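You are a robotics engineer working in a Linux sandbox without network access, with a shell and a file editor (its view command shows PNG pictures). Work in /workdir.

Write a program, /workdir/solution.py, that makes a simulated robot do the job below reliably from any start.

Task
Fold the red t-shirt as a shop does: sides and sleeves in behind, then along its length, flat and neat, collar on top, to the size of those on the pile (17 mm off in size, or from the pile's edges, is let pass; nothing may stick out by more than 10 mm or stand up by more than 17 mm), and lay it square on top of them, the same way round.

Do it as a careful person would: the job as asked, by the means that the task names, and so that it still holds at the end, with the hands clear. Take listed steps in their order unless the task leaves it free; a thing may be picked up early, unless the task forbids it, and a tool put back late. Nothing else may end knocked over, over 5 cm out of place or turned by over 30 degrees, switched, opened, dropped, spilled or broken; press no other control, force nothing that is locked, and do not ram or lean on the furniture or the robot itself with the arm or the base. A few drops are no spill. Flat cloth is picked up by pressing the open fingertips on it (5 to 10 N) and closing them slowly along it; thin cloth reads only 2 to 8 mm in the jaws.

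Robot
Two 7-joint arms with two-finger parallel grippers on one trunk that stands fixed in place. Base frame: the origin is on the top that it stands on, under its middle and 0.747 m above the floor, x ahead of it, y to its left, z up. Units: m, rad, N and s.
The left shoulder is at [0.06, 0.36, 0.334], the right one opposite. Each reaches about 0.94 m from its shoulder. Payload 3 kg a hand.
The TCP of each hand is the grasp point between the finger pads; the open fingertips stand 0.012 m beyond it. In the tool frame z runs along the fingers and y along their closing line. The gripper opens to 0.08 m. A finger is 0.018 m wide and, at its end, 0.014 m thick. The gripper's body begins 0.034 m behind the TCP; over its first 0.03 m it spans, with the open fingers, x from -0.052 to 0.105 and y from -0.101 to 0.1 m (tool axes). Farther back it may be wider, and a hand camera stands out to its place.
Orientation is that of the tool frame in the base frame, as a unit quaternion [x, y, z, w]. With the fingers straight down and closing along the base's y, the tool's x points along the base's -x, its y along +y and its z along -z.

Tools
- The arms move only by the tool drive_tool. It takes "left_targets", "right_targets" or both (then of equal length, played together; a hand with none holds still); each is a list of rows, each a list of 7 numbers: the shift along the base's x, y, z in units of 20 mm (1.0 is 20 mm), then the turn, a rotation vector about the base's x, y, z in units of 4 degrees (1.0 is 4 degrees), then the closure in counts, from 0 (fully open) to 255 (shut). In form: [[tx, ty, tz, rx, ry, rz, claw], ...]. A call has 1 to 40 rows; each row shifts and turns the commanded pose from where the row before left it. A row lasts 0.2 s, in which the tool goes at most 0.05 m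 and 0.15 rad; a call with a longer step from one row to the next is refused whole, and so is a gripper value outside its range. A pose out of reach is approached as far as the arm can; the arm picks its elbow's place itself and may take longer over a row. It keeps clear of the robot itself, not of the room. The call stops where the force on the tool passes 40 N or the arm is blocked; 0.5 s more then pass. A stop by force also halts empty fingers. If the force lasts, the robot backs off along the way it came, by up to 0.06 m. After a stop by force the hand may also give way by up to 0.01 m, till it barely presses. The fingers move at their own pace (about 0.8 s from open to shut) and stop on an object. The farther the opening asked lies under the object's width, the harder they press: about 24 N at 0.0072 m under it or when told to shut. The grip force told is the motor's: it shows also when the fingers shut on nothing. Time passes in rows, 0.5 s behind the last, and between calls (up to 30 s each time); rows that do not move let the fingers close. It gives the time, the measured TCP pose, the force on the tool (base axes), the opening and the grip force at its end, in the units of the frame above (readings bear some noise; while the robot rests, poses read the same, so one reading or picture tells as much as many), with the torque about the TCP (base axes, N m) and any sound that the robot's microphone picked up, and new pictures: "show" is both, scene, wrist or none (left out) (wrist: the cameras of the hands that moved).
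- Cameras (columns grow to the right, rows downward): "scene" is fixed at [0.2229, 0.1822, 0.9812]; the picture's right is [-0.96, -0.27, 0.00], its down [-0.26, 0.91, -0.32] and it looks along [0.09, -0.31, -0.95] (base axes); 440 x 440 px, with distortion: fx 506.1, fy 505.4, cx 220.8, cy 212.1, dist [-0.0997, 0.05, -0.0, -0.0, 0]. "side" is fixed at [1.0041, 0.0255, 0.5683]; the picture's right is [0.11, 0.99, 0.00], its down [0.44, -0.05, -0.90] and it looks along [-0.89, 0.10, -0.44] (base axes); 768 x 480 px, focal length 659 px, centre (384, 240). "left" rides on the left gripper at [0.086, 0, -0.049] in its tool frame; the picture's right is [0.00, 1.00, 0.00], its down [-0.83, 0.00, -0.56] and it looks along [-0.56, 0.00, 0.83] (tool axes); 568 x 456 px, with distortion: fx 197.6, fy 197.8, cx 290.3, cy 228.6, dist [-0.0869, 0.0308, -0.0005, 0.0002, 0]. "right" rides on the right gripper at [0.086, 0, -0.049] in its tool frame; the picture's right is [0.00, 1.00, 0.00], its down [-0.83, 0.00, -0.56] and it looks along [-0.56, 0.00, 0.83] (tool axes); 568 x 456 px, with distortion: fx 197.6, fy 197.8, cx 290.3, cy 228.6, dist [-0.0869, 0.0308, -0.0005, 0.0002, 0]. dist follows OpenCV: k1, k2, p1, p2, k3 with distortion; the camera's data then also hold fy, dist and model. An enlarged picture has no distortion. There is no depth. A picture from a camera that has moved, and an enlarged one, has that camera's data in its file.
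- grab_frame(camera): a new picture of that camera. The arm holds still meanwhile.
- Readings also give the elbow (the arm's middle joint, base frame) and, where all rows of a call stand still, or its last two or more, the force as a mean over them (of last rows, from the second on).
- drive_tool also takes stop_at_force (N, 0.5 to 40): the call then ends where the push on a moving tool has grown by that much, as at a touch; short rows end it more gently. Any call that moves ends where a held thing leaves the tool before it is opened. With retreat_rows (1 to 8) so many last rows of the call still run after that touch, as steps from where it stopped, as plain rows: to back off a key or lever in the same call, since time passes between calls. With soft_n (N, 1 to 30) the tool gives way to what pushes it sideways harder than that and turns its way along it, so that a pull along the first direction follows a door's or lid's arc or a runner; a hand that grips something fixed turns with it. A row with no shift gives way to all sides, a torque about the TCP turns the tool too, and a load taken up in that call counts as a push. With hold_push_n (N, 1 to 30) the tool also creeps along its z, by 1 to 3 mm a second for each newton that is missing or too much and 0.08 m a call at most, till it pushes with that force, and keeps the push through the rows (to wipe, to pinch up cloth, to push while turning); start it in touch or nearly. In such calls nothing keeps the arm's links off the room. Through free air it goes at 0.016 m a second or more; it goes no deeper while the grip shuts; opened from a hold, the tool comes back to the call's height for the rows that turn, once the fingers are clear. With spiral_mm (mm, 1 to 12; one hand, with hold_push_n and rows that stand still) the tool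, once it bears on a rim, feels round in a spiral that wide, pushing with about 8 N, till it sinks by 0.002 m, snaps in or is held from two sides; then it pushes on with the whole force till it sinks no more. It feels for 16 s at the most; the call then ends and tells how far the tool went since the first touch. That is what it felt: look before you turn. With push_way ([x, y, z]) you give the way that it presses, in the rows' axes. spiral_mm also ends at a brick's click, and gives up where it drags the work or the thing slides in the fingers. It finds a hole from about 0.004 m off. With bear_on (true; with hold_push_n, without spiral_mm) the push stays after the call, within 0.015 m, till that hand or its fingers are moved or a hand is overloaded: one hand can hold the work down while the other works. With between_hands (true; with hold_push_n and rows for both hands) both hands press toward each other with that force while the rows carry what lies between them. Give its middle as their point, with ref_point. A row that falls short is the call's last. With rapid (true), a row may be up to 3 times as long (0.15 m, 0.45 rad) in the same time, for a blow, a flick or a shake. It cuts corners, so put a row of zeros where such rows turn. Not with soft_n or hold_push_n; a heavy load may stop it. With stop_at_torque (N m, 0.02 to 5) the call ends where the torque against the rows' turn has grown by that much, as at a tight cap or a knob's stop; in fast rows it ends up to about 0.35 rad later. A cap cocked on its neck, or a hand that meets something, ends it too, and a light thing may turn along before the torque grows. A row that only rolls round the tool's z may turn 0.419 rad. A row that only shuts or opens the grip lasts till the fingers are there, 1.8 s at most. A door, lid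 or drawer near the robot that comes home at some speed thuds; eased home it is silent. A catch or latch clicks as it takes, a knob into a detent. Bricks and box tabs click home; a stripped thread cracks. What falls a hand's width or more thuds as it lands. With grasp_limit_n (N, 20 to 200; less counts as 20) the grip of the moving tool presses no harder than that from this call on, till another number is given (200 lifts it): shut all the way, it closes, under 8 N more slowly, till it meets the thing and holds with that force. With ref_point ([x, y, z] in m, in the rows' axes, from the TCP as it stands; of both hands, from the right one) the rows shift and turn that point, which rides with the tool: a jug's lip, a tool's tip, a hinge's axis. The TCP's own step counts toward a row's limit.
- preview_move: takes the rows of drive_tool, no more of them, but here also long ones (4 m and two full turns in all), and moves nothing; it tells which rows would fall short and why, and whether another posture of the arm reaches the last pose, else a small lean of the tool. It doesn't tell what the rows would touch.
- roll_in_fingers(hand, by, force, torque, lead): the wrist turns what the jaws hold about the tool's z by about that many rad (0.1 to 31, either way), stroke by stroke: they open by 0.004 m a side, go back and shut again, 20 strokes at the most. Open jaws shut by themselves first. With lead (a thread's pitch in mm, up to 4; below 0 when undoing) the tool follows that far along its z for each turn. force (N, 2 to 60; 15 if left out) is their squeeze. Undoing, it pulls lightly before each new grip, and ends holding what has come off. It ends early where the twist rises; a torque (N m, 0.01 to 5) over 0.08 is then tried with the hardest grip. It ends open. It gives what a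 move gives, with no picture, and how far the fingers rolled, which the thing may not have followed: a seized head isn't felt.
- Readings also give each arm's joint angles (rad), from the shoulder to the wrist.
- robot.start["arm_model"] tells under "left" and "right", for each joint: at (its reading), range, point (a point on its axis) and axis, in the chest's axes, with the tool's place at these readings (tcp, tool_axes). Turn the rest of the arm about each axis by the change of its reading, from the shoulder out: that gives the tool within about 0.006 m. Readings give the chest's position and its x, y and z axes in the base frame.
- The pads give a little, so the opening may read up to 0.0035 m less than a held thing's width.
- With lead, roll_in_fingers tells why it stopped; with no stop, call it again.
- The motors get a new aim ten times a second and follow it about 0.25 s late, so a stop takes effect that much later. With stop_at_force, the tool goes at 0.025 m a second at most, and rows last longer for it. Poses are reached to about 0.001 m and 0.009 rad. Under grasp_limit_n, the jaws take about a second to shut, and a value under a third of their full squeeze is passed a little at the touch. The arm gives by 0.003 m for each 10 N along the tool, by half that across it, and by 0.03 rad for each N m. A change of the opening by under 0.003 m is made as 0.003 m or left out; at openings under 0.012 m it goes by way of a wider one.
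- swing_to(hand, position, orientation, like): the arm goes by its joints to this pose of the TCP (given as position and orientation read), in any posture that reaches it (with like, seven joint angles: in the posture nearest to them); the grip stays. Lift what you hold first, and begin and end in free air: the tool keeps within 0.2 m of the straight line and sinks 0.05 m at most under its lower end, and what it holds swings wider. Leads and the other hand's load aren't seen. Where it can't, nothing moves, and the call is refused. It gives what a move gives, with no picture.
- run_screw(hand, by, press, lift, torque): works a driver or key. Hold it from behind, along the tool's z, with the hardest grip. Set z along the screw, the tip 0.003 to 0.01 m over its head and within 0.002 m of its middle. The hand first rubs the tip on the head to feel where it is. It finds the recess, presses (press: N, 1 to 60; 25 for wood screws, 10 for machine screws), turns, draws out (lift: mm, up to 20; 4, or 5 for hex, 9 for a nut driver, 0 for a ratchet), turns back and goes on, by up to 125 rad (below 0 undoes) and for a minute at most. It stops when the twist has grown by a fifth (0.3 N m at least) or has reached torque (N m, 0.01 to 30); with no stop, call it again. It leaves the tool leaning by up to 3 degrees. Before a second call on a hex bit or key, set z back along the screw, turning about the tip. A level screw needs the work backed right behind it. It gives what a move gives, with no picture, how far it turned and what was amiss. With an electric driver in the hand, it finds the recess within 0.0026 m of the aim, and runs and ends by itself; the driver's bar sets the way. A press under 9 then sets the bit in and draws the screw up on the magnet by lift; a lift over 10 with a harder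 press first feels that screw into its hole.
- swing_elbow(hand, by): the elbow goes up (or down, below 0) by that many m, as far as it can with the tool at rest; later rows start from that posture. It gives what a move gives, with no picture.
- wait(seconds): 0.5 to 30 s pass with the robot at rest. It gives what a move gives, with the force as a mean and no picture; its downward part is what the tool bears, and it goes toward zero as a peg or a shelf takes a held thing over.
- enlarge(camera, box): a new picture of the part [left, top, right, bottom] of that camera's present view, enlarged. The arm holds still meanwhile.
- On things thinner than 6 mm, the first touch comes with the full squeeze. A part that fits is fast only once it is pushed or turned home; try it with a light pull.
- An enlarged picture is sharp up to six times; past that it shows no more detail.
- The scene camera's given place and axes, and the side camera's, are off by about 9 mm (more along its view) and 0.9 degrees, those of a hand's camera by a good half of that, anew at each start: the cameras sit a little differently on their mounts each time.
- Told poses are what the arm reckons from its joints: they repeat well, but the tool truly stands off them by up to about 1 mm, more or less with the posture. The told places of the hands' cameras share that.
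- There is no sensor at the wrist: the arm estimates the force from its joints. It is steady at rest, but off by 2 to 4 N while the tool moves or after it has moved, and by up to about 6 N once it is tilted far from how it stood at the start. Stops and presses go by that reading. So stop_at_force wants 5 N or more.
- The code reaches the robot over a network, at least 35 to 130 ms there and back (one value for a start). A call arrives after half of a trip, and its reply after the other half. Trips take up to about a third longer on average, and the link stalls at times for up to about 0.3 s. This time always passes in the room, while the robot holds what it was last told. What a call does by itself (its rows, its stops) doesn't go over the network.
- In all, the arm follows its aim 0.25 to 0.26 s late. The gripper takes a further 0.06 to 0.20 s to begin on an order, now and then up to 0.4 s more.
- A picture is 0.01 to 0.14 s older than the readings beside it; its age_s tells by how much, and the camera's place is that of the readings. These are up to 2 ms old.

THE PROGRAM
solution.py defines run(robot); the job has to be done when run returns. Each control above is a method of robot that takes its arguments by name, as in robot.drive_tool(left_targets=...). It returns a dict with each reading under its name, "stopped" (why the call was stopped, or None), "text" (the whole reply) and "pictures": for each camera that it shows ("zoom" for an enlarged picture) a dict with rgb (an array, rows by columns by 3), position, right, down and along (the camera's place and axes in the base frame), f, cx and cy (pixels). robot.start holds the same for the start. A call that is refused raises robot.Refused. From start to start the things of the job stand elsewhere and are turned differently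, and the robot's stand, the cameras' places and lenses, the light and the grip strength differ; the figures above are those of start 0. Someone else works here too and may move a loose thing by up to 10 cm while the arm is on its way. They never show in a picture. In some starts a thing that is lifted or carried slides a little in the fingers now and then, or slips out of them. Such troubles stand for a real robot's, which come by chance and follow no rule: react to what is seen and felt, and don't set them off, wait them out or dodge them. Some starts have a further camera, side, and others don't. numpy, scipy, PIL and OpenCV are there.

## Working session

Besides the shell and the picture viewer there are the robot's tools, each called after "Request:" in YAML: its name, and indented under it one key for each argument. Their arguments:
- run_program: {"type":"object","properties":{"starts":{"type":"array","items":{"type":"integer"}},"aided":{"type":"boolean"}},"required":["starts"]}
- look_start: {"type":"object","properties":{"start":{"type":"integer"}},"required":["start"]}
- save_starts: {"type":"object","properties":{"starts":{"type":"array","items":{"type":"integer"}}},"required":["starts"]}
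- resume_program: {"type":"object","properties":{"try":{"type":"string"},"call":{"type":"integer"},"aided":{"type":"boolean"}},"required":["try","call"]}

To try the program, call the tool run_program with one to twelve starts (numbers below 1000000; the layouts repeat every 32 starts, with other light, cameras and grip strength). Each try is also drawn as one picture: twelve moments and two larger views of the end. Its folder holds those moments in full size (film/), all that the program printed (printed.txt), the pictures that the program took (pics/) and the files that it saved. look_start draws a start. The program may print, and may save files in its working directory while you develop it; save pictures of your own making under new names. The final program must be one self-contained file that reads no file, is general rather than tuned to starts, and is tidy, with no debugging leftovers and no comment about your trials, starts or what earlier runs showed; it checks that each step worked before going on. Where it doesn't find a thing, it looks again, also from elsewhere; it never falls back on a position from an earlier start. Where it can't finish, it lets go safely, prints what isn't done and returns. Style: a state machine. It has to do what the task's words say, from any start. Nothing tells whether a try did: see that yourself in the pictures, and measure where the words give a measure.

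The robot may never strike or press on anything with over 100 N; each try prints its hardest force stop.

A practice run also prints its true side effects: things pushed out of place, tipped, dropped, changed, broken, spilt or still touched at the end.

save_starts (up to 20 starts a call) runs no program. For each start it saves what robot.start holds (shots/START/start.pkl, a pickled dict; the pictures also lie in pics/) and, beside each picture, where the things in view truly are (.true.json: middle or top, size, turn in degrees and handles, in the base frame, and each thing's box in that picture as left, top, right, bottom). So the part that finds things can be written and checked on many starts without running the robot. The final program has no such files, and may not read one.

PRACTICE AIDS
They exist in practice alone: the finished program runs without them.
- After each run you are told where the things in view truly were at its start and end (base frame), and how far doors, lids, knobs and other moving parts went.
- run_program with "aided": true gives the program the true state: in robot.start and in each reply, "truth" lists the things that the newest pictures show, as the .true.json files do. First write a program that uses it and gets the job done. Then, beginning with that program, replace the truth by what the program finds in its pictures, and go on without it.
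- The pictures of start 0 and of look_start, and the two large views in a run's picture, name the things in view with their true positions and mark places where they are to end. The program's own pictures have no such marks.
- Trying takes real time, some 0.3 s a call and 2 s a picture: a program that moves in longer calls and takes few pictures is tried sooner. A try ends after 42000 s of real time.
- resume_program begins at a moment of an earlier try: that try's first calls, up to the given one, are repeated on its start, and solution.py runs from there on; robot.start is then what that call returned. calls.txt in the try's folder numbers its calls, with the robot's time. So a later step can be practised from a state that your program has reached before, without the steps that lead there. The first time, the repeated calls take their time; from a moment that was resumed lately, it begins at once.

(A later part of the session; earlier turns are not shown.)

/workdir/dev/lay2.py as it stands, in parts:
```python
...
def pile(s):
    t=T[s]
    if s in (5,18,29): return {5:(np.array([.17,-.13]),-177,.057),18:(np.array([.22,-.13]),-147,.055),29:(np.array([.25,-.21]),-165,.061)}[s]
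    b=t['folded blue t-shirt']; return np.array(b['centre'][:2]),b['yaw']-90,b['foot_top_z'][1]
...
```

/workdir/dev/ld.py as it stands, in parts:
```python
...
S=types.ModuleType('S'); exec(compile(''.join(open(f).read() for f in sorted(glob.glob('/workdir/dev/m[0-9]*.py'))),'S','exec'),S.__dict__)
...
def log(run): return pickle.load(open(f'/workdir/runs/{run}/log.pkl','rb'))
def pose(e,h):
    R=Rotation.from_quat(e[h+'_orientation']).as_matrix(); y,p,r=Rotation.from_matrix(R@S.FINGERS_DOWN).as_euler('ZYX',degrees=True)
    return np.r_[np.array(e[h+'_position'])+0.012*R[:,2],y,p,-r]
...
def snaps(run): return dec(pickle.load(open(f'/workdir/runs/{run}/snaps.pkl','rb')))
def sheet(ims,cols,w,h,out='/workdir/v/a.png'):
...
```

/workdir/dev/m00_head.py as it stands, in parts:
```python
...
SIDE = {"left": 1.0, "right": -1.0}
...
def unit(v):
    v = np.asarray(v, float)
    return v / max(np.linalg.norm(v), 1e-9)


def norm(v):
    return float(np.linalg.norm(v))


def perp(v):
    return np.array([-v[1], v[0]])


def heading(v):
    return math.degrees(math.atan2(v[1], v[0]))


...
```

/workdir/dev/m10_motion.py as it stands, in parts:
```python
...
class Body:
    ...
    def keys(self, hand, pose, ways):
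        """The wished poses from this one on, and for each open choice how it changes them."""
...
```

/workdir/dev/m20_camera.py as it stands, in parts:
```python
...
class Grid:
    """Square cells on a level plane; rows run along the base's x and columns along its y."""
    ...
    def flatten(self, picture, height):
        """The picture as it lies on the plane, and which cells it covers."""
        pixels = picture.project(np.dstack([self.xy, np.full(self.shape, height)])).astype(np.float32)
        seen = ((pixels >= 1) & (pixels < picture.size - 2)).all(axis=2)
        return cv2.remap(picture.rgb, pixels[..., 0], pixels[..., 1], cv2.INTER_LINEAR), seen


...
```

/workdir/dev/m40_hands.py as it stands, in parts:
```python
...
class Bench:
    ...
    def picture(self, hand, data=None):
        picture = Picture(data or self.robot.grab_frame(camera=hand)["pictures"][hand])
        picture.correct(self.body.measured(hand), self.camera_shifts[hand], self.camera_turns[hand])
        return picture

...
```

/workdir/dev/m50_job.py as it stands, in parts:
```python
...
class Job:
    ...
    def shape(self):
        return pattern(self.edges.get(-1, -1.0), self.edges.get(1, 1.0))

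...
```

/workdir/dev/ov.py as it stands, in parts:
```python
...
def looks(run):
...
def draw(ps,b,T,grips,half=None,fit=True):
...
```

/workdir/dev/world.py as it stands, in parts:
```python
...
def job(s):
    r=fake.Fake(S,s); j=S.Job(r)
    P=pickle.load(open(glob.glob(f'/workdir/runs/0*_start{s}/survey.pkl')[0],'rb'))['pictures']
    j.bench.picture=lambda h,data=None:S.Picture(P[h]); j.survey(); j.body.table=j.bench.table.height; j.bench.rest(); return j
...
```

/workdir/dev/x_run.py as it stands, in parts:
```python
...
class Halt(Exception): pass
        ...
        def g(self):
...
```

```bash
cd /workdir/dev; cat map1.py; echo ----; cat ld.py; echo ----; cat world.py; ls ../shots | head -50 | tr '\n' ' '
```

```text
from world import *
j=job(0); b=j.bench; side=int(sys.argv[1])
for ang in(-40,-20,0,20,40):
  print('angle',ang)
  for x in(0.22,0.16,0.12,0.08):
    row=[]
    for y in(0.15,0.08,0,-0.08,-0.15):
        f=S.Frame((x,y),ang); sp=[f.place([[0.01,side*.146],[0.01,side*.055]]),f.place([[0.32,side*.236],[0.32,-side*.035]])]
        o=b.folding(sp,ang+90,0.012)
        try: P=j.body.plan(o,25); w=P.ways; row.append(f"{P.cost:4.0f}{'L' if S.norm(w['left'][2].tip[:2]-sp[0][0])<.01 else 'R'}{max(abs(v[2].pitch) for v in w.values()):3.0f}")
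        except S.NoWay as e: row.append('   -    ')
    print(f'{x:.2f}',' | '.join(row),flush=True)
----
"""loads the program's modules and saved pictures"""
import glob,types,pickle,cv2,numpy as np,sys,os
from scipy.spatial.transform import Rotation
S=types.ModuleType('S'); exec(compile(''.join(open(f).read() for f in sorted(glob.glob('/workdir/dev/m[0-9]*.py'))),'S','exec'),S.__dict__)
def raw(f):
    d=pickle.load(open(f,'rb')); d['rgb']=cv2.imdecode(d['jpg'],1)[:,:,::-1]; return d
def pic(f): return S.Picture(raw(f))
def log(run): return pickle.load(open(f'/workdir/runs/{run}/log.pkl','rb'))
def pose(e,h):
    R=Rotation.from_quat(e[h+'_orientation']).as_matrix(); y,p,r=Rotation.from_matrix(R@S.FINGERS_DOWN).as_euler('ZYX',degrees=True)
    return np.r_[np.array(e[h+'_position'])+0.012*R[:,2],y,p,-r]
def dec(o):
    if isinstance(o,tuple) and len(o)==3 and isinstance(o[0],str) and o[0]=='@':
        x=object.__new__(getattr(S,o[1])); x.__dict__.update(dec(o[2])); return x
    if isinstance(o,dict): return {k:dec(v) for k,v in o.items()}
    return o
def snaps(run): return dec(pickle.load(open(f'/workdir/runs/{run}/snaps.pkl','rb')))
def sheet(ims,cols,w,h,out='/workdir/v/a.png'):
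    rows=(len(ims)+cols-1)//cols; o=np.zeros((rows*h,cols*w,3),np.uint8)
    for i,im in enumerate(ims):
        im,txt=im if isinstance(im,tuple) else (im,'')
        s=min(w/im.shape[1],h/im.shape[0]); im=cv2.resize(np.ascontiguousarray(im),(int(im.shape[1]*s),int(im.shape[0]*s)),interpolation=cv2.INTER_AREA)
        for k,t in enumerate(txt.split('\n')): cv2.putText(im,t,(3,13+14*k),0,0.42,(0,0,0),3); cv2.putText(im,t,(3,13+14*k),0,0.42,(255,255,0),1)
        o[i//cols*h:i//cols*h+im.shape[0],i%cols*w:i%cols*w+im.shape[1]]=im
    cv2.imwrite(out,o[:,:,::-1])
----
"""offline stand-in with scripted cloth: python3 world.py layouts..."""
from ld import *
import fake,time,traceback,math
S.print=lambda *a:None
T0=pickle.load(open('/workdir/dev/truth0.pkl','rb'))
HEAP=np.array([[0.088,-0.086],[0.1,-0.09],[0.105,0.01],[0.085,0.07],[0.005,0.112],[-0.07,0.08],[-0.11,0.02],[-0.1,-0.07],[0.02,-0.09]])
class Ortho:
    def __init__(s,polys):
        s.rgb=np.full((900,1000,3),190,np.uint8); s.size=np.array([1000,900]); s.position=np.array([.3,0,5.])
        for p,c in polys: cv2.fillPoly(s.rgb,[np.int32(s.project(p)*8)],c,cv2.LINE_AA,3)
    def project(s,p): return (np.asarray(p)[...,1::-1]+[1.0,0.5])/0.002
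    def unhidden(s,p): return np.ones(p.shape[:-1],bool)
def job(s):
    r=fake.Fake(S,s); j=S.Job(r)
    P=pickle.load(open(glob.glob(f'/workdir/runs/0*_start{s}/survey.pkl')[0],'rb'))['pictures']
    j.bench.picture=lambda h,data=None:S.Picture(P[h]); j.survey(); j.body.table=j.bench.table.height; j.bench.rest(); return j
def rigid(a,b,p):
    t=S.heading(b[1]-b[0])-S.heading(a[1]-a[0]); return S.Frame(b.mean(0),t).place(p-a.mean(0))
def explain(body,P):
    st={**body.now,**P.first}; paths={h:np.array([[*w.tip,w.yaw,w.pitch,w.roll] for w in v])[None] for h,v in P.ways.items()}; J,left=body.margins(paths,st,8)
    for i in range(len(next(iter(P.ways.values())))):
        print('  ',*[f"{h[0]} {np.round(p[0,i,:3],2).tolist()}{np.round(p[0,i,3:]).astype(int).tolist()}" for h,p in paths.items()],*[f"{h[0]}.{k}{v[0,i].argmin()}={v[0,i].min():.3f}" for (h,k),v in left.items() if v[0,i].min()<dict(reach=.18,aim=-.02,room=.035,floor=.014)[k]])
def play(s,verbose=False):
    j=job(s); b=j.bench; t=T0[s]['red t-shirt']; c=np.array(t['centre'][:2]); out=[]; shots=[]
    W=dict(poly=S.Frame(c,S.heading(np.array(t['own_corners'][3][:2])-c)+44).place(HEAP),state=None)
    if s==4: b.pile.frame=S.Frame(b.pile.frame.place([.22,0]),b.pile.frame.angle-180)
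    pl=lambda:b.pile.frame.place(S.packet_pattern()-[(.22-b.pile.size[0])/2,0]); pile=pl()
    b.picture=lambda h,data=None:Ortho([(pl(),(60,100,150)),(W['poly'],(150,60,50))]+[(W['poly'].mean(0)+0.025*np.array([[1,1],[1,-1],[-1,-1],[-1,1]]),(200,200,200))]*W.get('print',0)); b.enlarged=lambda h,p,_:p
    b.pile.measure_height=lambda *a:None
    def after(ways):
        st=W['state']; a=np.array([w[2].tip[:2] for w in W['plan'].ways.values()]); e=np.array([w[-3].tip[:2] for w in ways.values()]); w=next(iter(ways.values()))
        if st=='gather': W['poly']=W['poly']+e[0]-a[0]
        elif st in('draw_out','turn_round'): W['poly']=S.Frame(e[0],S.heading(e[0]-w[-6].tip[:2])).place([[0.012,0],[-0.2,0.08],[-0.42,0.11],[-0.43,0.02],[-0.45,0.02],[-0.475,-0.06],[-0.35,-0.1]])
        elif st=='spread':
            f=S.Frame(e.mean(0),S.heading(e[0]-e[1])-90); p=S.pattern(); p[:,0]=np.minimum(p[:,0],0.34); o=np.mean([v[1].tip[:2] for v in ways.values()],0); W['poly']=S.Frame(o,f.angle).place(p+[0.04,0])
        elif st=='lay_by_hem': W['poly']=S.Frame(e.mean(0),S.heading(e[0]-e[1])-90).place(S.pattern()-[0.01,0])
        elif st in('fold_side','fold_length'):
            n=S.unit((a-e).sum(0)); p=W['poly']+0.011*n; cut=((a+e)/2@n).mean()+0.003; W['poly']=p-np.maximum(p@n-cut,0)[:,None]*n
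            if st=='fold_length':
                W['print']=1
                f=S.Frame(W['poly'].mean(0),S.heading(-n)); o=f.own(W['poly']); W['poly']=f.place(S.pattern(-.0905,.0905,S.LENGTH-.235)-[S.LENGTH-.235-o[:,0].min(),-(o[:,1].min()+o[:,1].max())/2])
        elif st=='slide': W['poly']=rigid(a,e,W['poly']) if len(a)==2 else W['poly']+e[0]-a[0]
        elif st=='carry': W['poly']=pl()
        elif st=='return_pile': W['poly']=W['poly']+e[0]-a[0]
        shots.append((W['poly'].copy(),a,e,st))
    for name in('carry','push'):
        if hasattr(b,name): setattr(b,name,(lambda f:lambda ways,*k:(f(ways,*k),after(ways if isinstance(ways,dict) else ways.ways))[0])(getattr(b,name)))
    press0=b.press
    def press(ways,t): j.bench.robot.floor=next(iter(ways.values())).tip[2]; r=press0(ways,t); j.bench.robot.floor=-0.006; return r
    b.press=press
    plan0=j.body.plan
    def plan(o,*k):
        t=time.process_time()
        try: P=plan0(o,*k)
        except S.NoWay as e: W['state']!='measure_pile' and out.append(f'[{str(e)[11:]}]' if verbose else 'x'); raise
        if len(next(iter(P.ways.values())))>3: W['plan']=P; W['state'] not in('measure_pile','pat') and out.append(f'{P.cost:.0f}'+(f'/{time.process_time()-t:.0f}s' if time.process_time()-t>2 else ''))
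        if os.environ.get('D')==W['state'] and len(next(iter(P.ways.values())))>3: explain(j.body,P)
        return P
    j.body.plan=plan; state=j.make_room
    try:
        for _ in range(int(os.environ.get("N",44))):
            if not state: break
            W['state']=state.__name__
            if not state.__name__.startswith(('inspect','check','make_room','measure','finish')): out.append(state.__name__)
            if state.__name__=='fetch_pile': out.append(str(j.shift.tolist()))
            m=b.pile.middle; state=state()
            if W['state']=='make_room' and j.home is not None: out.append(f'room{np.round(b.pile.middle,2).tolist()}')
    except S.Trouble as e: pickle.dump({h:(v.pose,v.claw,v.q) for h,v in j.body.now.items()},open(f'/tmp/w/stuck{s}.pkl','wb')); out+=[(np.round(v.pose,2).tolist(),np.round(v.q,2).tolist(),np.round(j.body.arms[h].slack(v.q),2).tolist()) for h,v in j.body.now.items()]; out.append(f'!!! {e} '+' '.join(f.name for f in traceback.extract_tb(e.__traceback__)[2:]))
    print(s,*out,flush=True)
    im=Ortho([(np.array([b.table.normal*(b.table.far+d)+S.perp(b.table.normal)*w for d,w in((0,1),(0,-1),(1,-1),(1,1))]),(90,90,90)),(pile,(60,100,150))]+[(np.array([[x,y*k] for x,y in((-.1,.26),(.16,.26),(.16,.46),(-.1,.46))]),(30,30,30)) for k in(1,-1)]+[(np.array([0.06*S.direction(a) for a in range(0,360,30)]),(30,30,30))])
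    for i,(p,a,e,st) in enumerate(shots): cv2.polylines(im.rgb,[np.int32(im.project(p))],1,{'g':(0,0,0),'d':(255,255,0),'s':(0,160,0),'l':(255,0,0),'f':(0,0,255)}.get(st[0] if st!='slide' else 'x',(255,0,255)),2)
    cv2.imwrite(f'/tmp/w/lay{s}.png',im.rgb[200:620,150:850][::-1,::-1,::-1])
if __name__=='__main__':
    for s in map(int,sys.argv[1:]): play(s,os.environ.get('V'))
0 1 10 11 12 13 14 15 16 17 18 19 2 20 21 22 23 24 25 26 27 28 29 3 30 31 4 5 6 7 8 9 
```

```bash
cd /workdir/dev; cat > lm.py <<'E'
from world import *
ims=[]
for s in map(int,sys.argv[1:]):
    j=job(s); b=j.bench; g=S.Grid((-0.25,-0.7),(0.75,0.8),0.002); im=np.zeros((*g.shape,3),np.uint8)
    for h in('right','left'):
        rgb,seen=g.flatten(b.picture(h),0); m=seen&((g.xy[...,1]*S.SIDE[h]>0)|(im.sum(-1)==0)); im[m]=rgb[m]
    for v in np.arange(-0.7,0.81,0.1):
        k=int(round((v+0.7)/0.002)); im[::6,min(k,g.shape[1]-1)]=(0,255,0) if abs(v)<.01 else (255,255,0)
        k=int(round((v+0.25)/0.002))
        if 0<=k<g.shape[0]: im[k,::6]=(0,255,0) if abs(v)<.01 else (255,255,0)
    ims.append((im[::-1,::-1],f'{s} far {b.table.far:.3f} pile {np.round(b.pile.middle,2)} {b.pile.frame.angle:.0f}'))
sheet(ims,3,500,334)
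E
python3 lm.py 2 9 10 11 14 15 17 13 3
```

```text
(no output)
```

View /workdir/v/a.png

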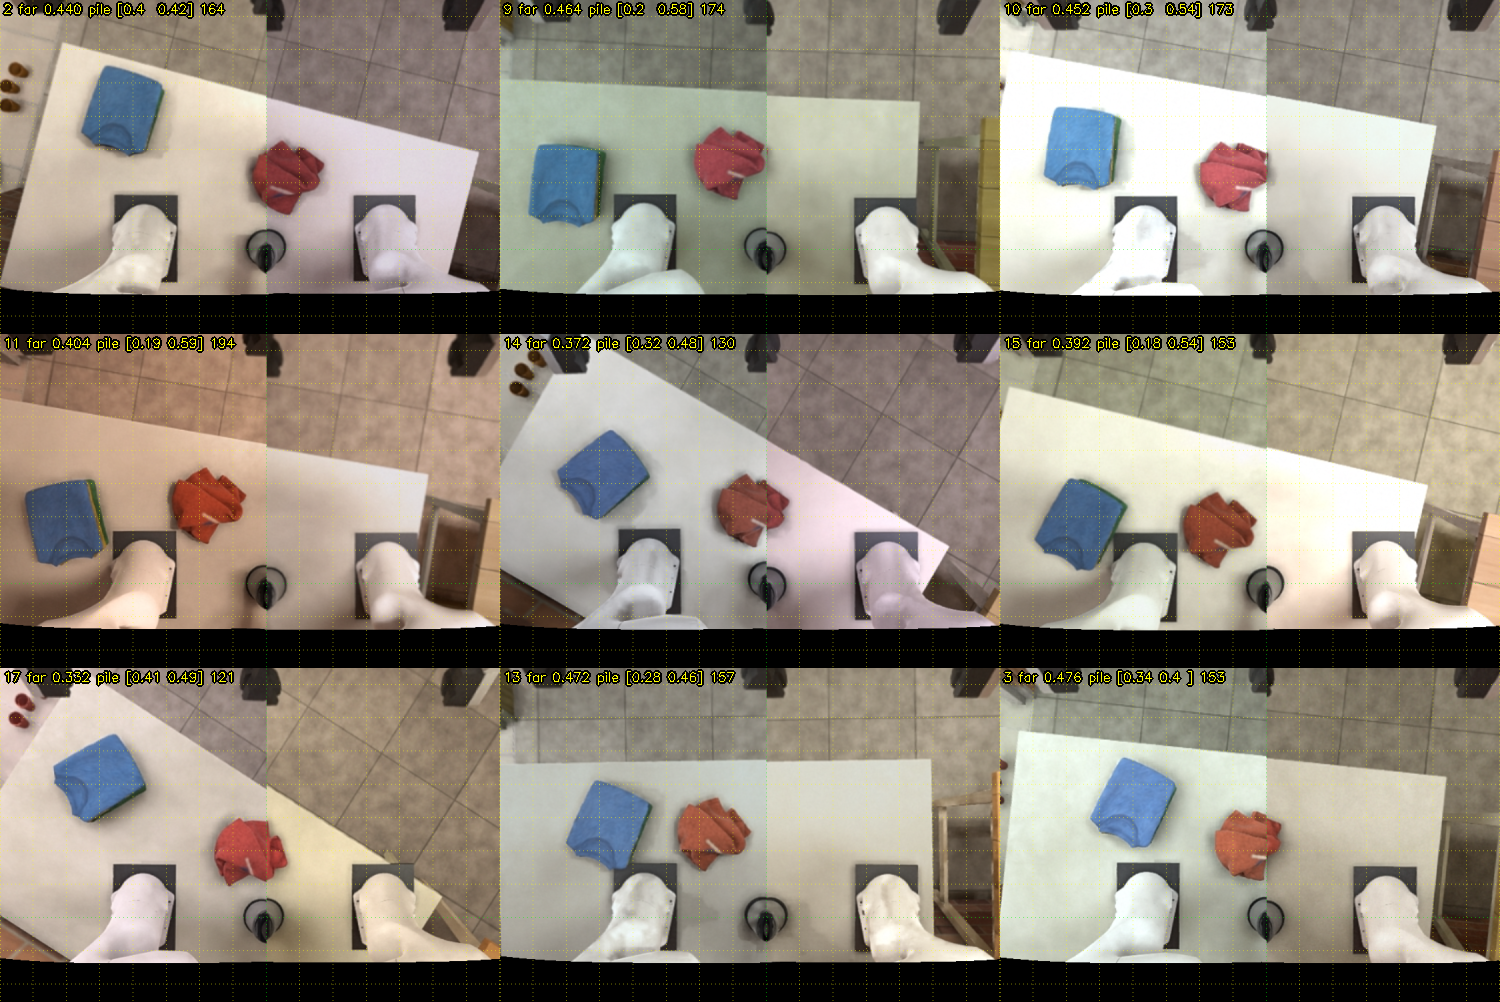

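```bash
cd /workdir/dev; python3 ov.py 4 062_start105:2,3,4 062_start101:6 062_start107:2,3,4 062_start101:7 062_start110:2,3,4 062_start111:3 && echo ok
```

```text
ok
```

View /workdir/v/a.png

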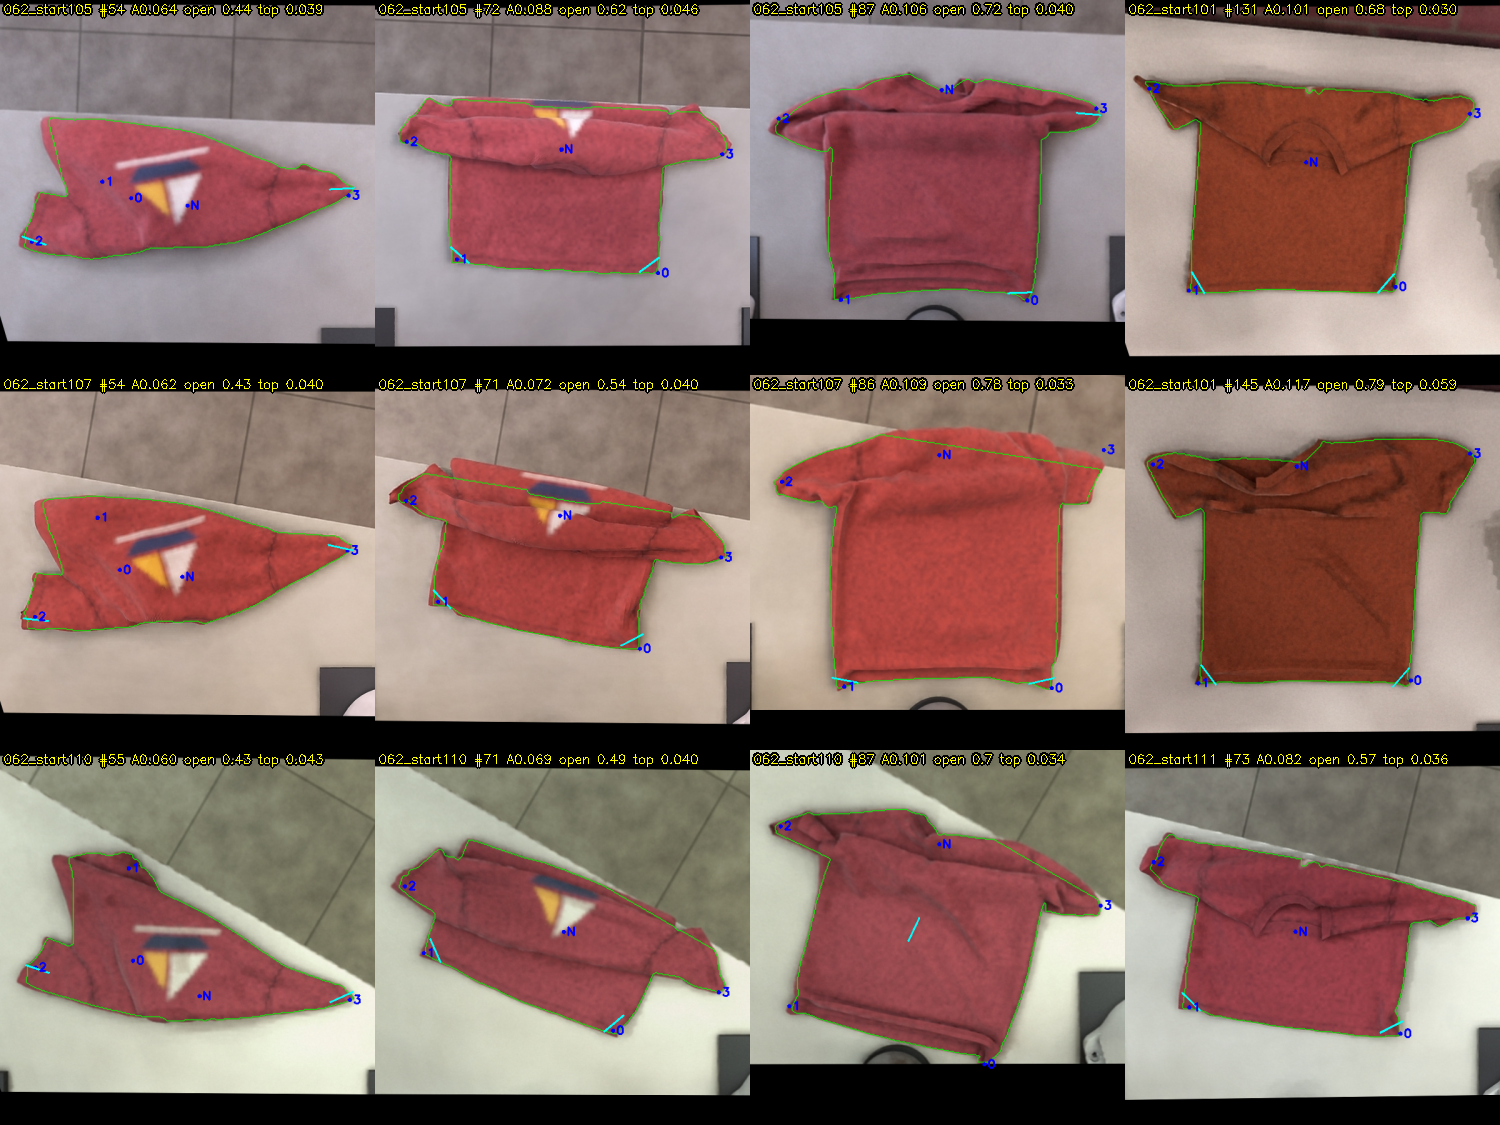

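```bash
cd /workdir/dev; cat > rope.py <<'E'
from ov import *
ims=[]
for d in sorted(glob.glob('../runs/05[1-9]_start*')+glob.glob('../runs/06*_start*')):
    run=d.split('/')[-1]
    try: sn=snaps(run); ls=looks(run)
    except Exception: continue
    for n,ps,b,T,grips in ls:
        k=max([k for k in sn if k<=n],default=min(sn))
        if len(sn[k].get('job',{}).get('released',{}))==1 and sn[k]['state'] in('inspect','spread'):
            ims.append((draw(ps,b,T,grips,0.3)[0],f'{run} #{n}')); break
sheet(ims[-24:],6,250,250); print(len(ims))
E
python3 -c "
from ld import *
sn=snaps('062_start96'); k=list(sn)[3]; print(sn[k].keys(), list(sn))"; python3 rope.py
```

```text
dict_keys(['state', 'job', 'claw', 'bench', 'walls', 't']) [1, 22, 31, 34, 49, 50, 67, 68, 86, 88, 102, 103, 117, 119, 133, 135, 150, 152, 165, 168, 169, 181, 184, 185, 197, 200, 201, 214, 217, 218, 231]Traceback (most recent call last):
  File "/workdir/dev/rope.py", line 10, in <module>
    ims.append((draw(ps,b,T,grips,0.3)[0],f'{run} #{n}')); break
                ~~~~^^^^^^^^^^^^^^^^^^
  File "/workdir/dev/ov.py", line 22, in draw
    r=S.Outline(ps,S.is_red,z,tb,S.Grid(*S.WORK_AREA,0.005)); lo,hi=r.points.min(0),r.points.max(0); half=half or (hi-lo).max()/2+0.04; c=(lo+hi)/2
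  File "S", line 710, in __init__
  File "S", line 866, in covers
AttributeError: 'Table' object has no attribute 'leeway'
```

View /workdir/v/a.png

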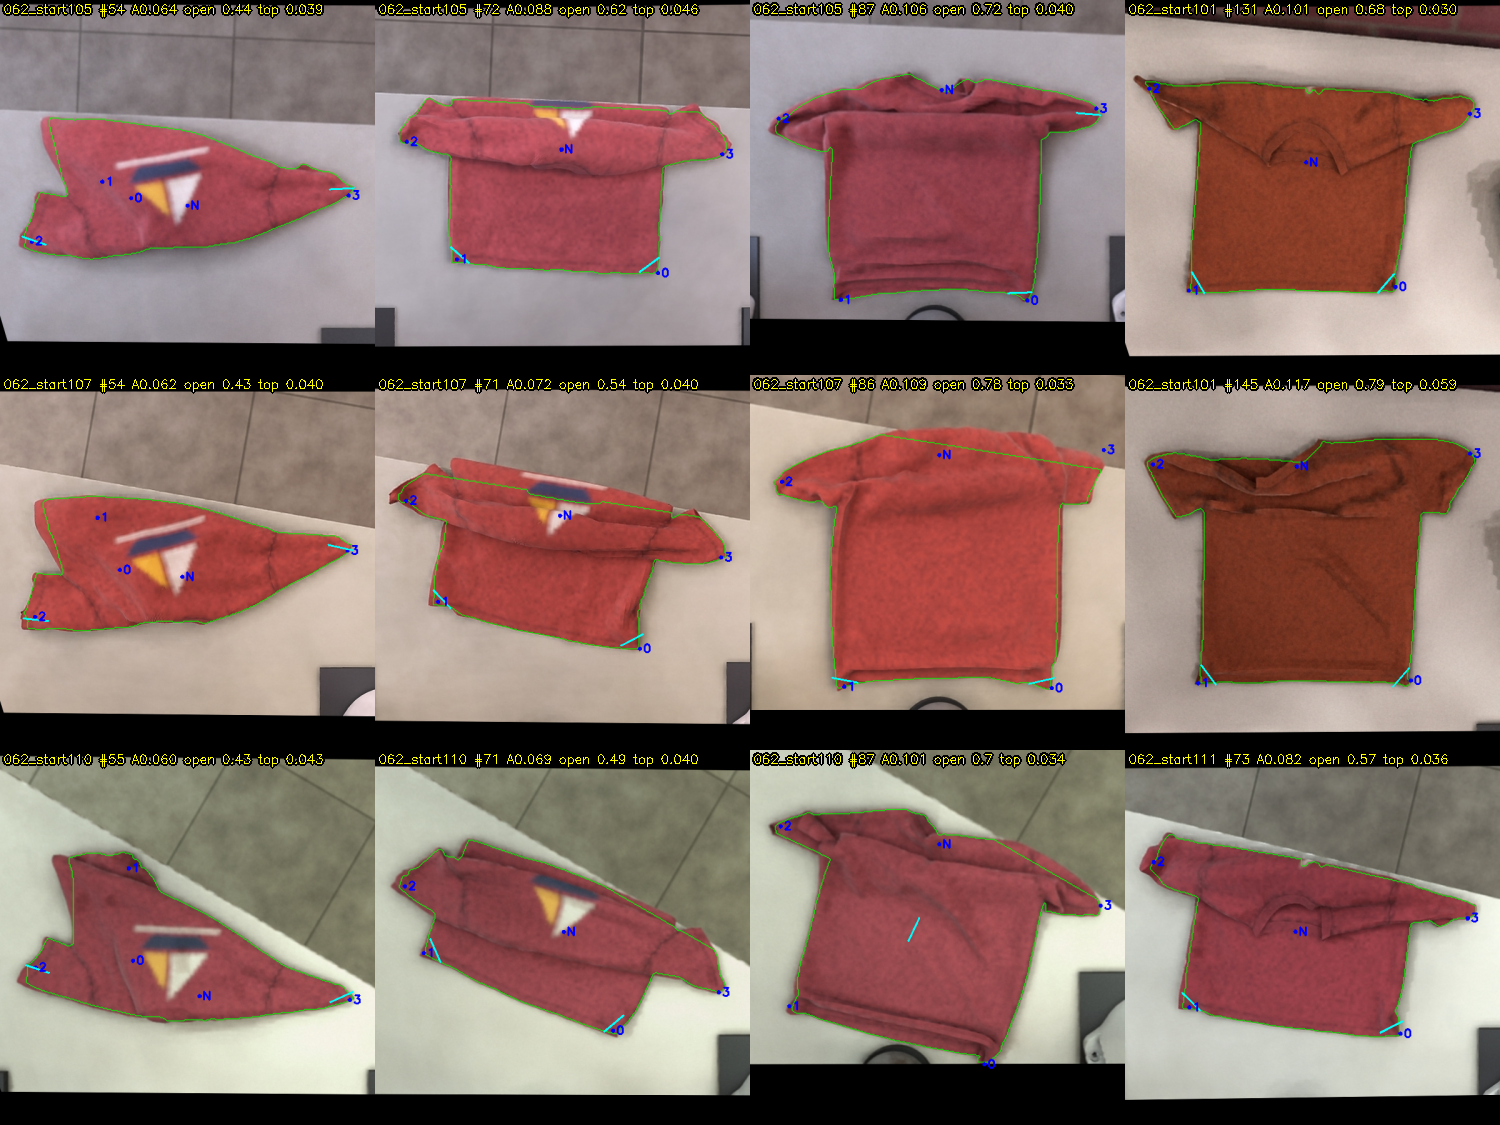

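```bash
cd /workdir/dev; echo "S.Table.leeway=0.05" >> ld.py; python3 rope.py; cat x_run.py
```

```text
16


# ---- development harness ----
import base64, zlib, traceback
def _enc(o):
    if isinstance(o,(Table,Pile,Frame)): return ('@',type(o).__name__,_enc(o.__dict__))
    if isinstance(o,dict): return {k:_enc(v) for k,v in o.items()}
    return o
def _dec(o):
    if isinstance(o,tuple) and len(o)==3 and isinstance(o[0],str) and o[0]=='@':
        x=object.__new__(globals()[o[1]]); x.__dict__.update(_dec(o[2])); return x
    if isinstance(o,dict): return {k:_dec(v) for k,v in o.items()}
    return o
class Halt(Exception): pass
def peek(job,h,eye,target,pitch=-35):
    job.bench.go({h:Way(np.array(eye,float),heading(np.array(target[:2])-eye[:2]),pitch,give=EXACT)})
def shoot(job,h,c,r):
    P=job.body.now[h].pose; R=rotation(P); d=dict(job.bench.robot.start['pictures'].get(h) or dict(rgb=np.zeros((456,568,3)),f=197.6,cx=290,cy=228))
    d.update(position=P[:3]+R@[0.086,0,-0.061],right=R@[0,1,0],down=R@[-.83,0,-.56],along=R@[-.56,0,.83])
    job.bench.enlarged(h,Picture(d),np.array(c)+r*np.vstack([np.eye(3),-np.eye(3)]))
def run(robot):
    r=Spy(robot); job=Job(r); b=job.body; snaps={}; counts={}; r.job=job
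    for key,blob in SNAPS.items():
        if len(SNAPS)==1 or abs(key-robot.start['t'])<1e-6:
            d=_dec(pickle.loads(zlib.decompress(base64.b64decode(blob))))
            job.__dict__.update(d['job']); job.bench.__dict__.update(d['bench']); b.walls=d['walls']; b.table=job.bench.table.height; b.pile=job.bench.pile
            for h in HANDS: b.now[h].claw=d['claw'][h]
            job.resume=getattr(job,CONF.get('state') or {**dict.fromkeys('lay_by_hem spread draw_out gather turn_round'.split(),'inspect'),**dict.fromkeys('fold_side fold_length'.split(),'check_folds'),**dict.fromkeys('carry fetch_pile'.split(),'check_packet')}.get(d['state'],d['state']))
    def wrapstate(name):
        f=getattr(Job,name)
        def g(self):
            counts[name]=counts.get(name,0)+1
            if self.bench.pile is not None:
                snaps.setdefault(r.moved,_enc(dict(state=name,job={k:v for k,v in self.__dict__.items() if k not in('bench','body','outline','resume')},claw={h:b.now[h].claw for h in HANDS},
                    bench={k:v for k,v in self.bench.__dict__.items() if k not in('robot','body')},walls=b.walls,t=b.last['t'])))
                pickle.dump(snaps,open('snaps.pkl','wb'))
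            T=r.T; note(f'#{r.n} (m{r.moved}) {name} t',b.last['t'],'w',round(time.time()-r.t0),*(['open',T['lies_open'],'top',T['top_z']] if T else []))
            if counts[name]>CONF.get('most',{}).get(name,999) or b.last['t']-robot.start['t']>CONF.get('seconds',1e9) and name not in CONF.get('free',()): raise Halt
            return f(self)
        g.__name__=name; setattr(Job,name,g)
    for name in STATES:
        if hasattr(Job,name): wrapstate(name)
    job.resume=getattr(job,job.resume.__name__)
    begin0=Body.begin
    def begin(self,P):
        if len(next(iter(P.ways.values())))>4: note('   plan',P.index,'cost',round(P.cost,1),*[f'{h[0]} {np.round(w[2].tip[:2],3).tolist()}{[round(a) for a in (w[2].yaw,w[2].pitch)]}->{np.round(w[-3].tip,3).tolist()}{[round(a) for a in (w[-3].yaw,w[-3].pitch,w[-3].roll)]}' for h,w in P.ways.items()])
        return begin0(self,P)
    Body.begin=begin
    move0=Body.move
    def move(self,ways,**k):
        if any(w.claw==SHUT for v in ways.values() for w in v): note('   press',*[f"{h[0]} z{self.tip(h)[2]-self.table-tip_rise(self.now[h].pose[4]):.4f} y{job.bench.yielded(h):.4f} F{self.last[h+'_ft_force']}" for h in ways])
        n=len(next(iter(ways.values())))
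        if CONF.get('watch') and getattr(job,'watching',None) and len(ways)==1 and job.watching not in ways and job.bench.holds(*ways) and all(w.give==EXACT for v in ways.values() for w in v):
            for i in range(n):
                s=move0(self,part(ways,i,i+1),**k); c=self.tip(*ways); shoot(job,job.watching,at(c,max(c[2]-0.1,0.08)),0.2)
                if s: return s
            return s
        if CONF.get('film') and n>4 and all(w.give==EXACT for v in ways.values() for w in v):
            for i in range(0,n,CONF['film']):
                s=move0(self,part(ways,i,i+CONF['film']),**k); r.grab_frame(camera='side')
                if s: return s
            return s
        s=move0(self,ways,**k)
        if any(w.claw==SHUT for v in ways.values() for w in v): note('   shut',*[self.opening(h) for h in ways])
        if 'stop_at_force' in k: note('   touch',*[f"{h[0]} {np.round(self.tip(h),4).tolist()} F{self.last[h+'_ft_force']}" for h in ways])
        return s
    Body.move=move
    globals()['print']=lambda *a:(note('PRINT',*a),__import__('builtins').print(*a))
    try: CONF.get('go',Job.run)(job)
    except Halt: note('HALT')
    except Exception: note('CRASH',traceback.format_exc()); raise
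    note('END t',b.last['t'],'w',round(time.time()-r.t0))
STATES='survey gauge align_cameras make_room measure_pile inspect gather draw_out turn_round spread lay_by_hem lay_by_shoulders fold_side check_folds slide fold_length check_packet fetch_pile return_pile carry check_pile pat relay nudge search recover give_up finish'.split()
```

View /workdir/v/a.png

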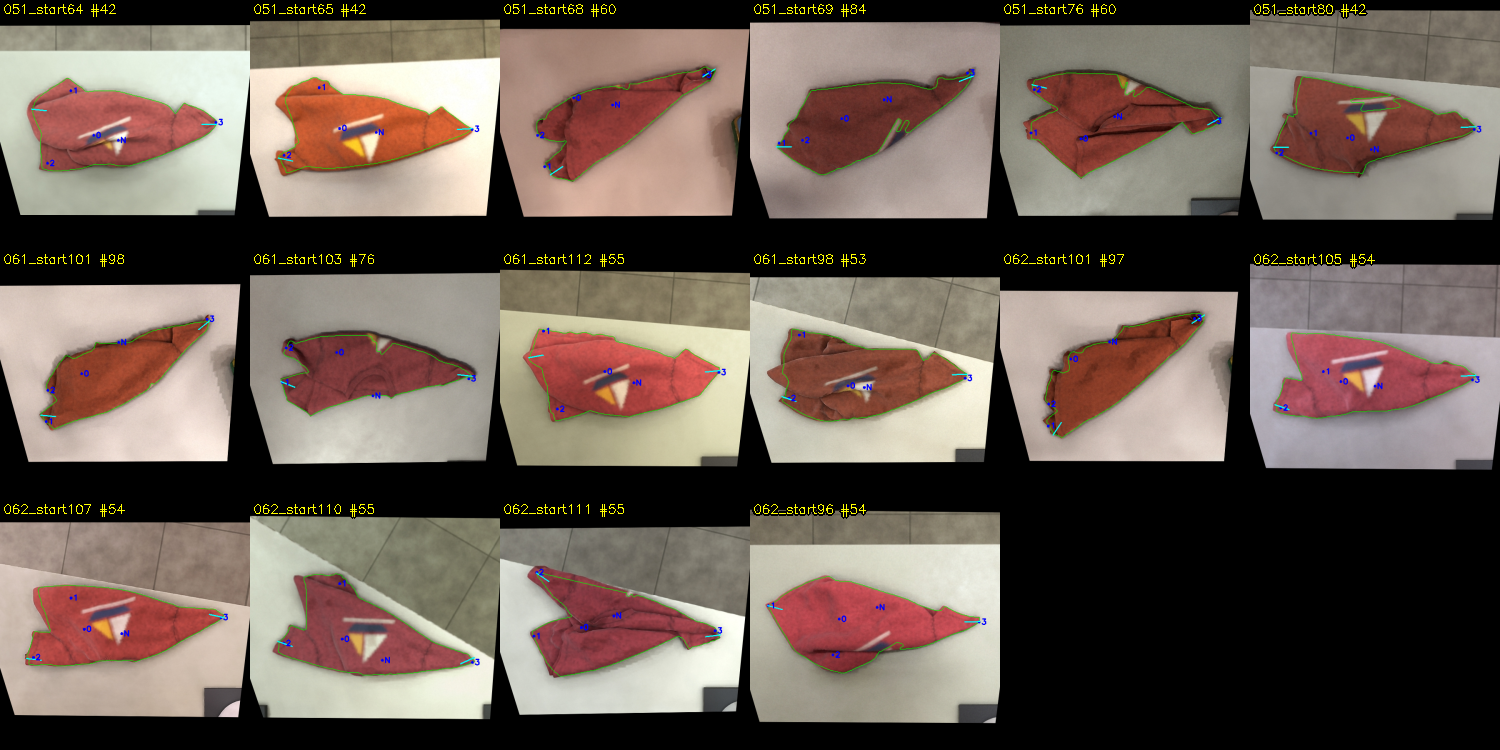

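```bash
cd /workdir/dev; cat > t2.py <<'E'
from ld import *
for d in [d for a in sys.argv[1:] for d in sorted(glob.glob(f'../runs/{a}'))]:
    run=d.split('/')[-1]; L=log(run); sn=snaps(run); tb=sn[max(sn)]['bench']['table']
    for i,e in enumerate(L):
        kw=e['kw']
        if kw.get('left_targets') and kw.get('right_targets') and kw['left_targets'][0][6]==255 and len(kw['left_targets'])>15:
            P={h:pose(L[i-1],h)[:3]+np.cumsum(np.array(kw[h+'_targets'])[:,:3]*0.02,0) for h in S.HANDS}; m=(P['left']+P['right'])/2
            if m[:,2].max()<0.325: continue
            T=next(([t for t in x['truth'] if t['name']=='red t-shirt'] for x in L[i+1:] if x.get('truth')),None)
            if not T: continue
            T=T[0]; ax=S.unit(-S.perp((P['left']-P['right'])[-1,:2])); c=np.array(T['own_corners'])[:,:2]@ax; hi=m[m[:,2]>0.3]
            print(run,e['n'],'ang %.0f'%S.heading(ax),'rear %.3f end %.3f'%((hi[:,:2]@ax).min(),m[-1,:2]@ax),'apart %.3f'%S.norm((P['left']-P['right'])[-1]),'corners',np.round(c,3),'neck',np.round(np.array(T['neck'][:2])@ax,3),round(T['neck'][2]-tb.height,3),'far %.3f'%tb.far)
E
python3 t2.py '06[12]_*'
```

```text
061_start101 108 ang -5 rear 0.211 end 0.575 apart 0.441 corners [0.469 0.565 0.289 0.592] neck 0.378 0.001 far 0.668
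061_start101 126 ang -5 rear 0.215 end 0.579 apart 0.450 corners [0.292 0.298 0.573 0.569] neck 0.486 0.005 far 0.668
061_start101 203 ang -5 rear 0.213 end 0.578 apart 0.468 corners [0.37  0.592 0.35  0.591] neck 0.452 0.001 far 0.668
061_start103 87 ang 5 rear 0.221 end 0.587 apart 0.438 corners [0.507 0.583 0.328 0.608] neck 0.482 0.001 far 0.704
061_start103 104 ang 5 rear 0.224 end 0.590 apart 0.439 corners [0.355 0.327 0.586 0.581] neck 0.535 0.005 far 0.704
061_start112 67 ang -0 rear 0.123 end 0.422 apart 0.439 corners [0.28  0.477 0.28  0.421] neck 0.317 0.001 far 0.480
061_start112 85 ang 0 rear 0.124 end 0.421 apart 0.439 corners [0.203 0.196 0.43  0.417] neck 0.389 0.005 far 0.480
061_start98 65 ang -5 rear 0.135 end 0.361 apart 0.439 corners [0.213 0.23  0.366 0.346] neck 0.368 0.006 far 0.432
061_start98 123 ang -15 rear 0.091 end 0.391 apart 0.437 corners [0.15  0.175 0.39  0.417] neck 0.457 -0.044 far 0.432
062_start101 107 ang -5 rear 0.196 end 0.562 apart 0.442 corners [0.48  0.59  0.266 0.585] neck 0.375 0.001 far 0.664
062_start101 125 ang -5 rear 0.202 end 0.565 apart 0.442 corners [0.304 0.273 0.563 0.566] neck 0.475 0.006 far 0.664
062_start101 171 ang 0 rear 0.191 end 0.554 apart 0.487 corners [0.368 0.577 0.322 0.554] neck 0.403 0.002 far 0.664
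062_start101 189 ang -5 rear 0.202 end 0.567 apart 0.439 corners [0.301 0.282 0.559 0.542] neck 0.501 0.007 far 0.664
062_start105 66 ang -0 rear 0.138 end 0.412 apart 0.458 corners [0.213 0.231 0.407 0.39 ] neck 0.396 0.006 far 0.464
062_start105 113 ang 0 rear 0.121 end 0.410 apart 0.440 corners [0.252 0.419 0.234 0.404] neck 0.338 0.002 far 0.464
062_start105 132 ang -0 rear 0.126 end 0.415 apart 0.435 corners [0.302 0.207 0.408 0.378] neck 0.385 0.006 far 0.464
062_start105 150 ang -0 rear 0.123 end 0.412 apart 0.436 corners [0.423 0.27  0.393 0.257] neck 0.344 0.002 far 0.464
062_start105 169 ang -0 rear 0.124 end 0.415 apart 0.440 corners [0.254 0.371 0.416 0.405] neck 0.397 0.006 far 0.464
062_start105 186 ang -0 rear 0.125 end 0.414 apart 0.439 corners [0.398 0.324 0.377 0.307] neck 0.447 0.002 far 0.464
062_start107 65 ang -11 rear 0.107 end 0.357 apart 0.452 corners [0.2   0.213 0.349 0.354] neck 0.37 0.005 far 0.404
062_start110 65 ang -20 rear 0.082 end 0.307 apart 0.442 corners [0.191 0.206 0.286 0.294] neck 0.301 0.005 far 0.372
062_start110 168 ang -20 rear 0.085 end 0.306 apart 0.462 corners [0.311 0.35  0.296 0.19 ] neck 0.289 0.001 far 0.372
062_start110 186 ang -31 rear 0.082 end 0.325 apart 0.408 corners [0.169 0.234 0.331 0.323] neck 0.293 0.005 far 0.372
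062_start111 67 ang -10 rear 0.105 end 0.346 apart 0.439 corners [0.175 0.157 0.354 0.356] neck 0.292 0.006 far 0.396
062_start96 66 ang -0 rear 0.150 end 0.498 apart 0.480 corners [0.359 0.522 0.227 0.519] neck 0.302 0.001 far 0.540
062_start96 85 ang -0 rear 0.151 end 0.500 apart 0.463 corners [0.203 0.226 0.491 0.496] neck 0.42 0.006 far 0.540
```

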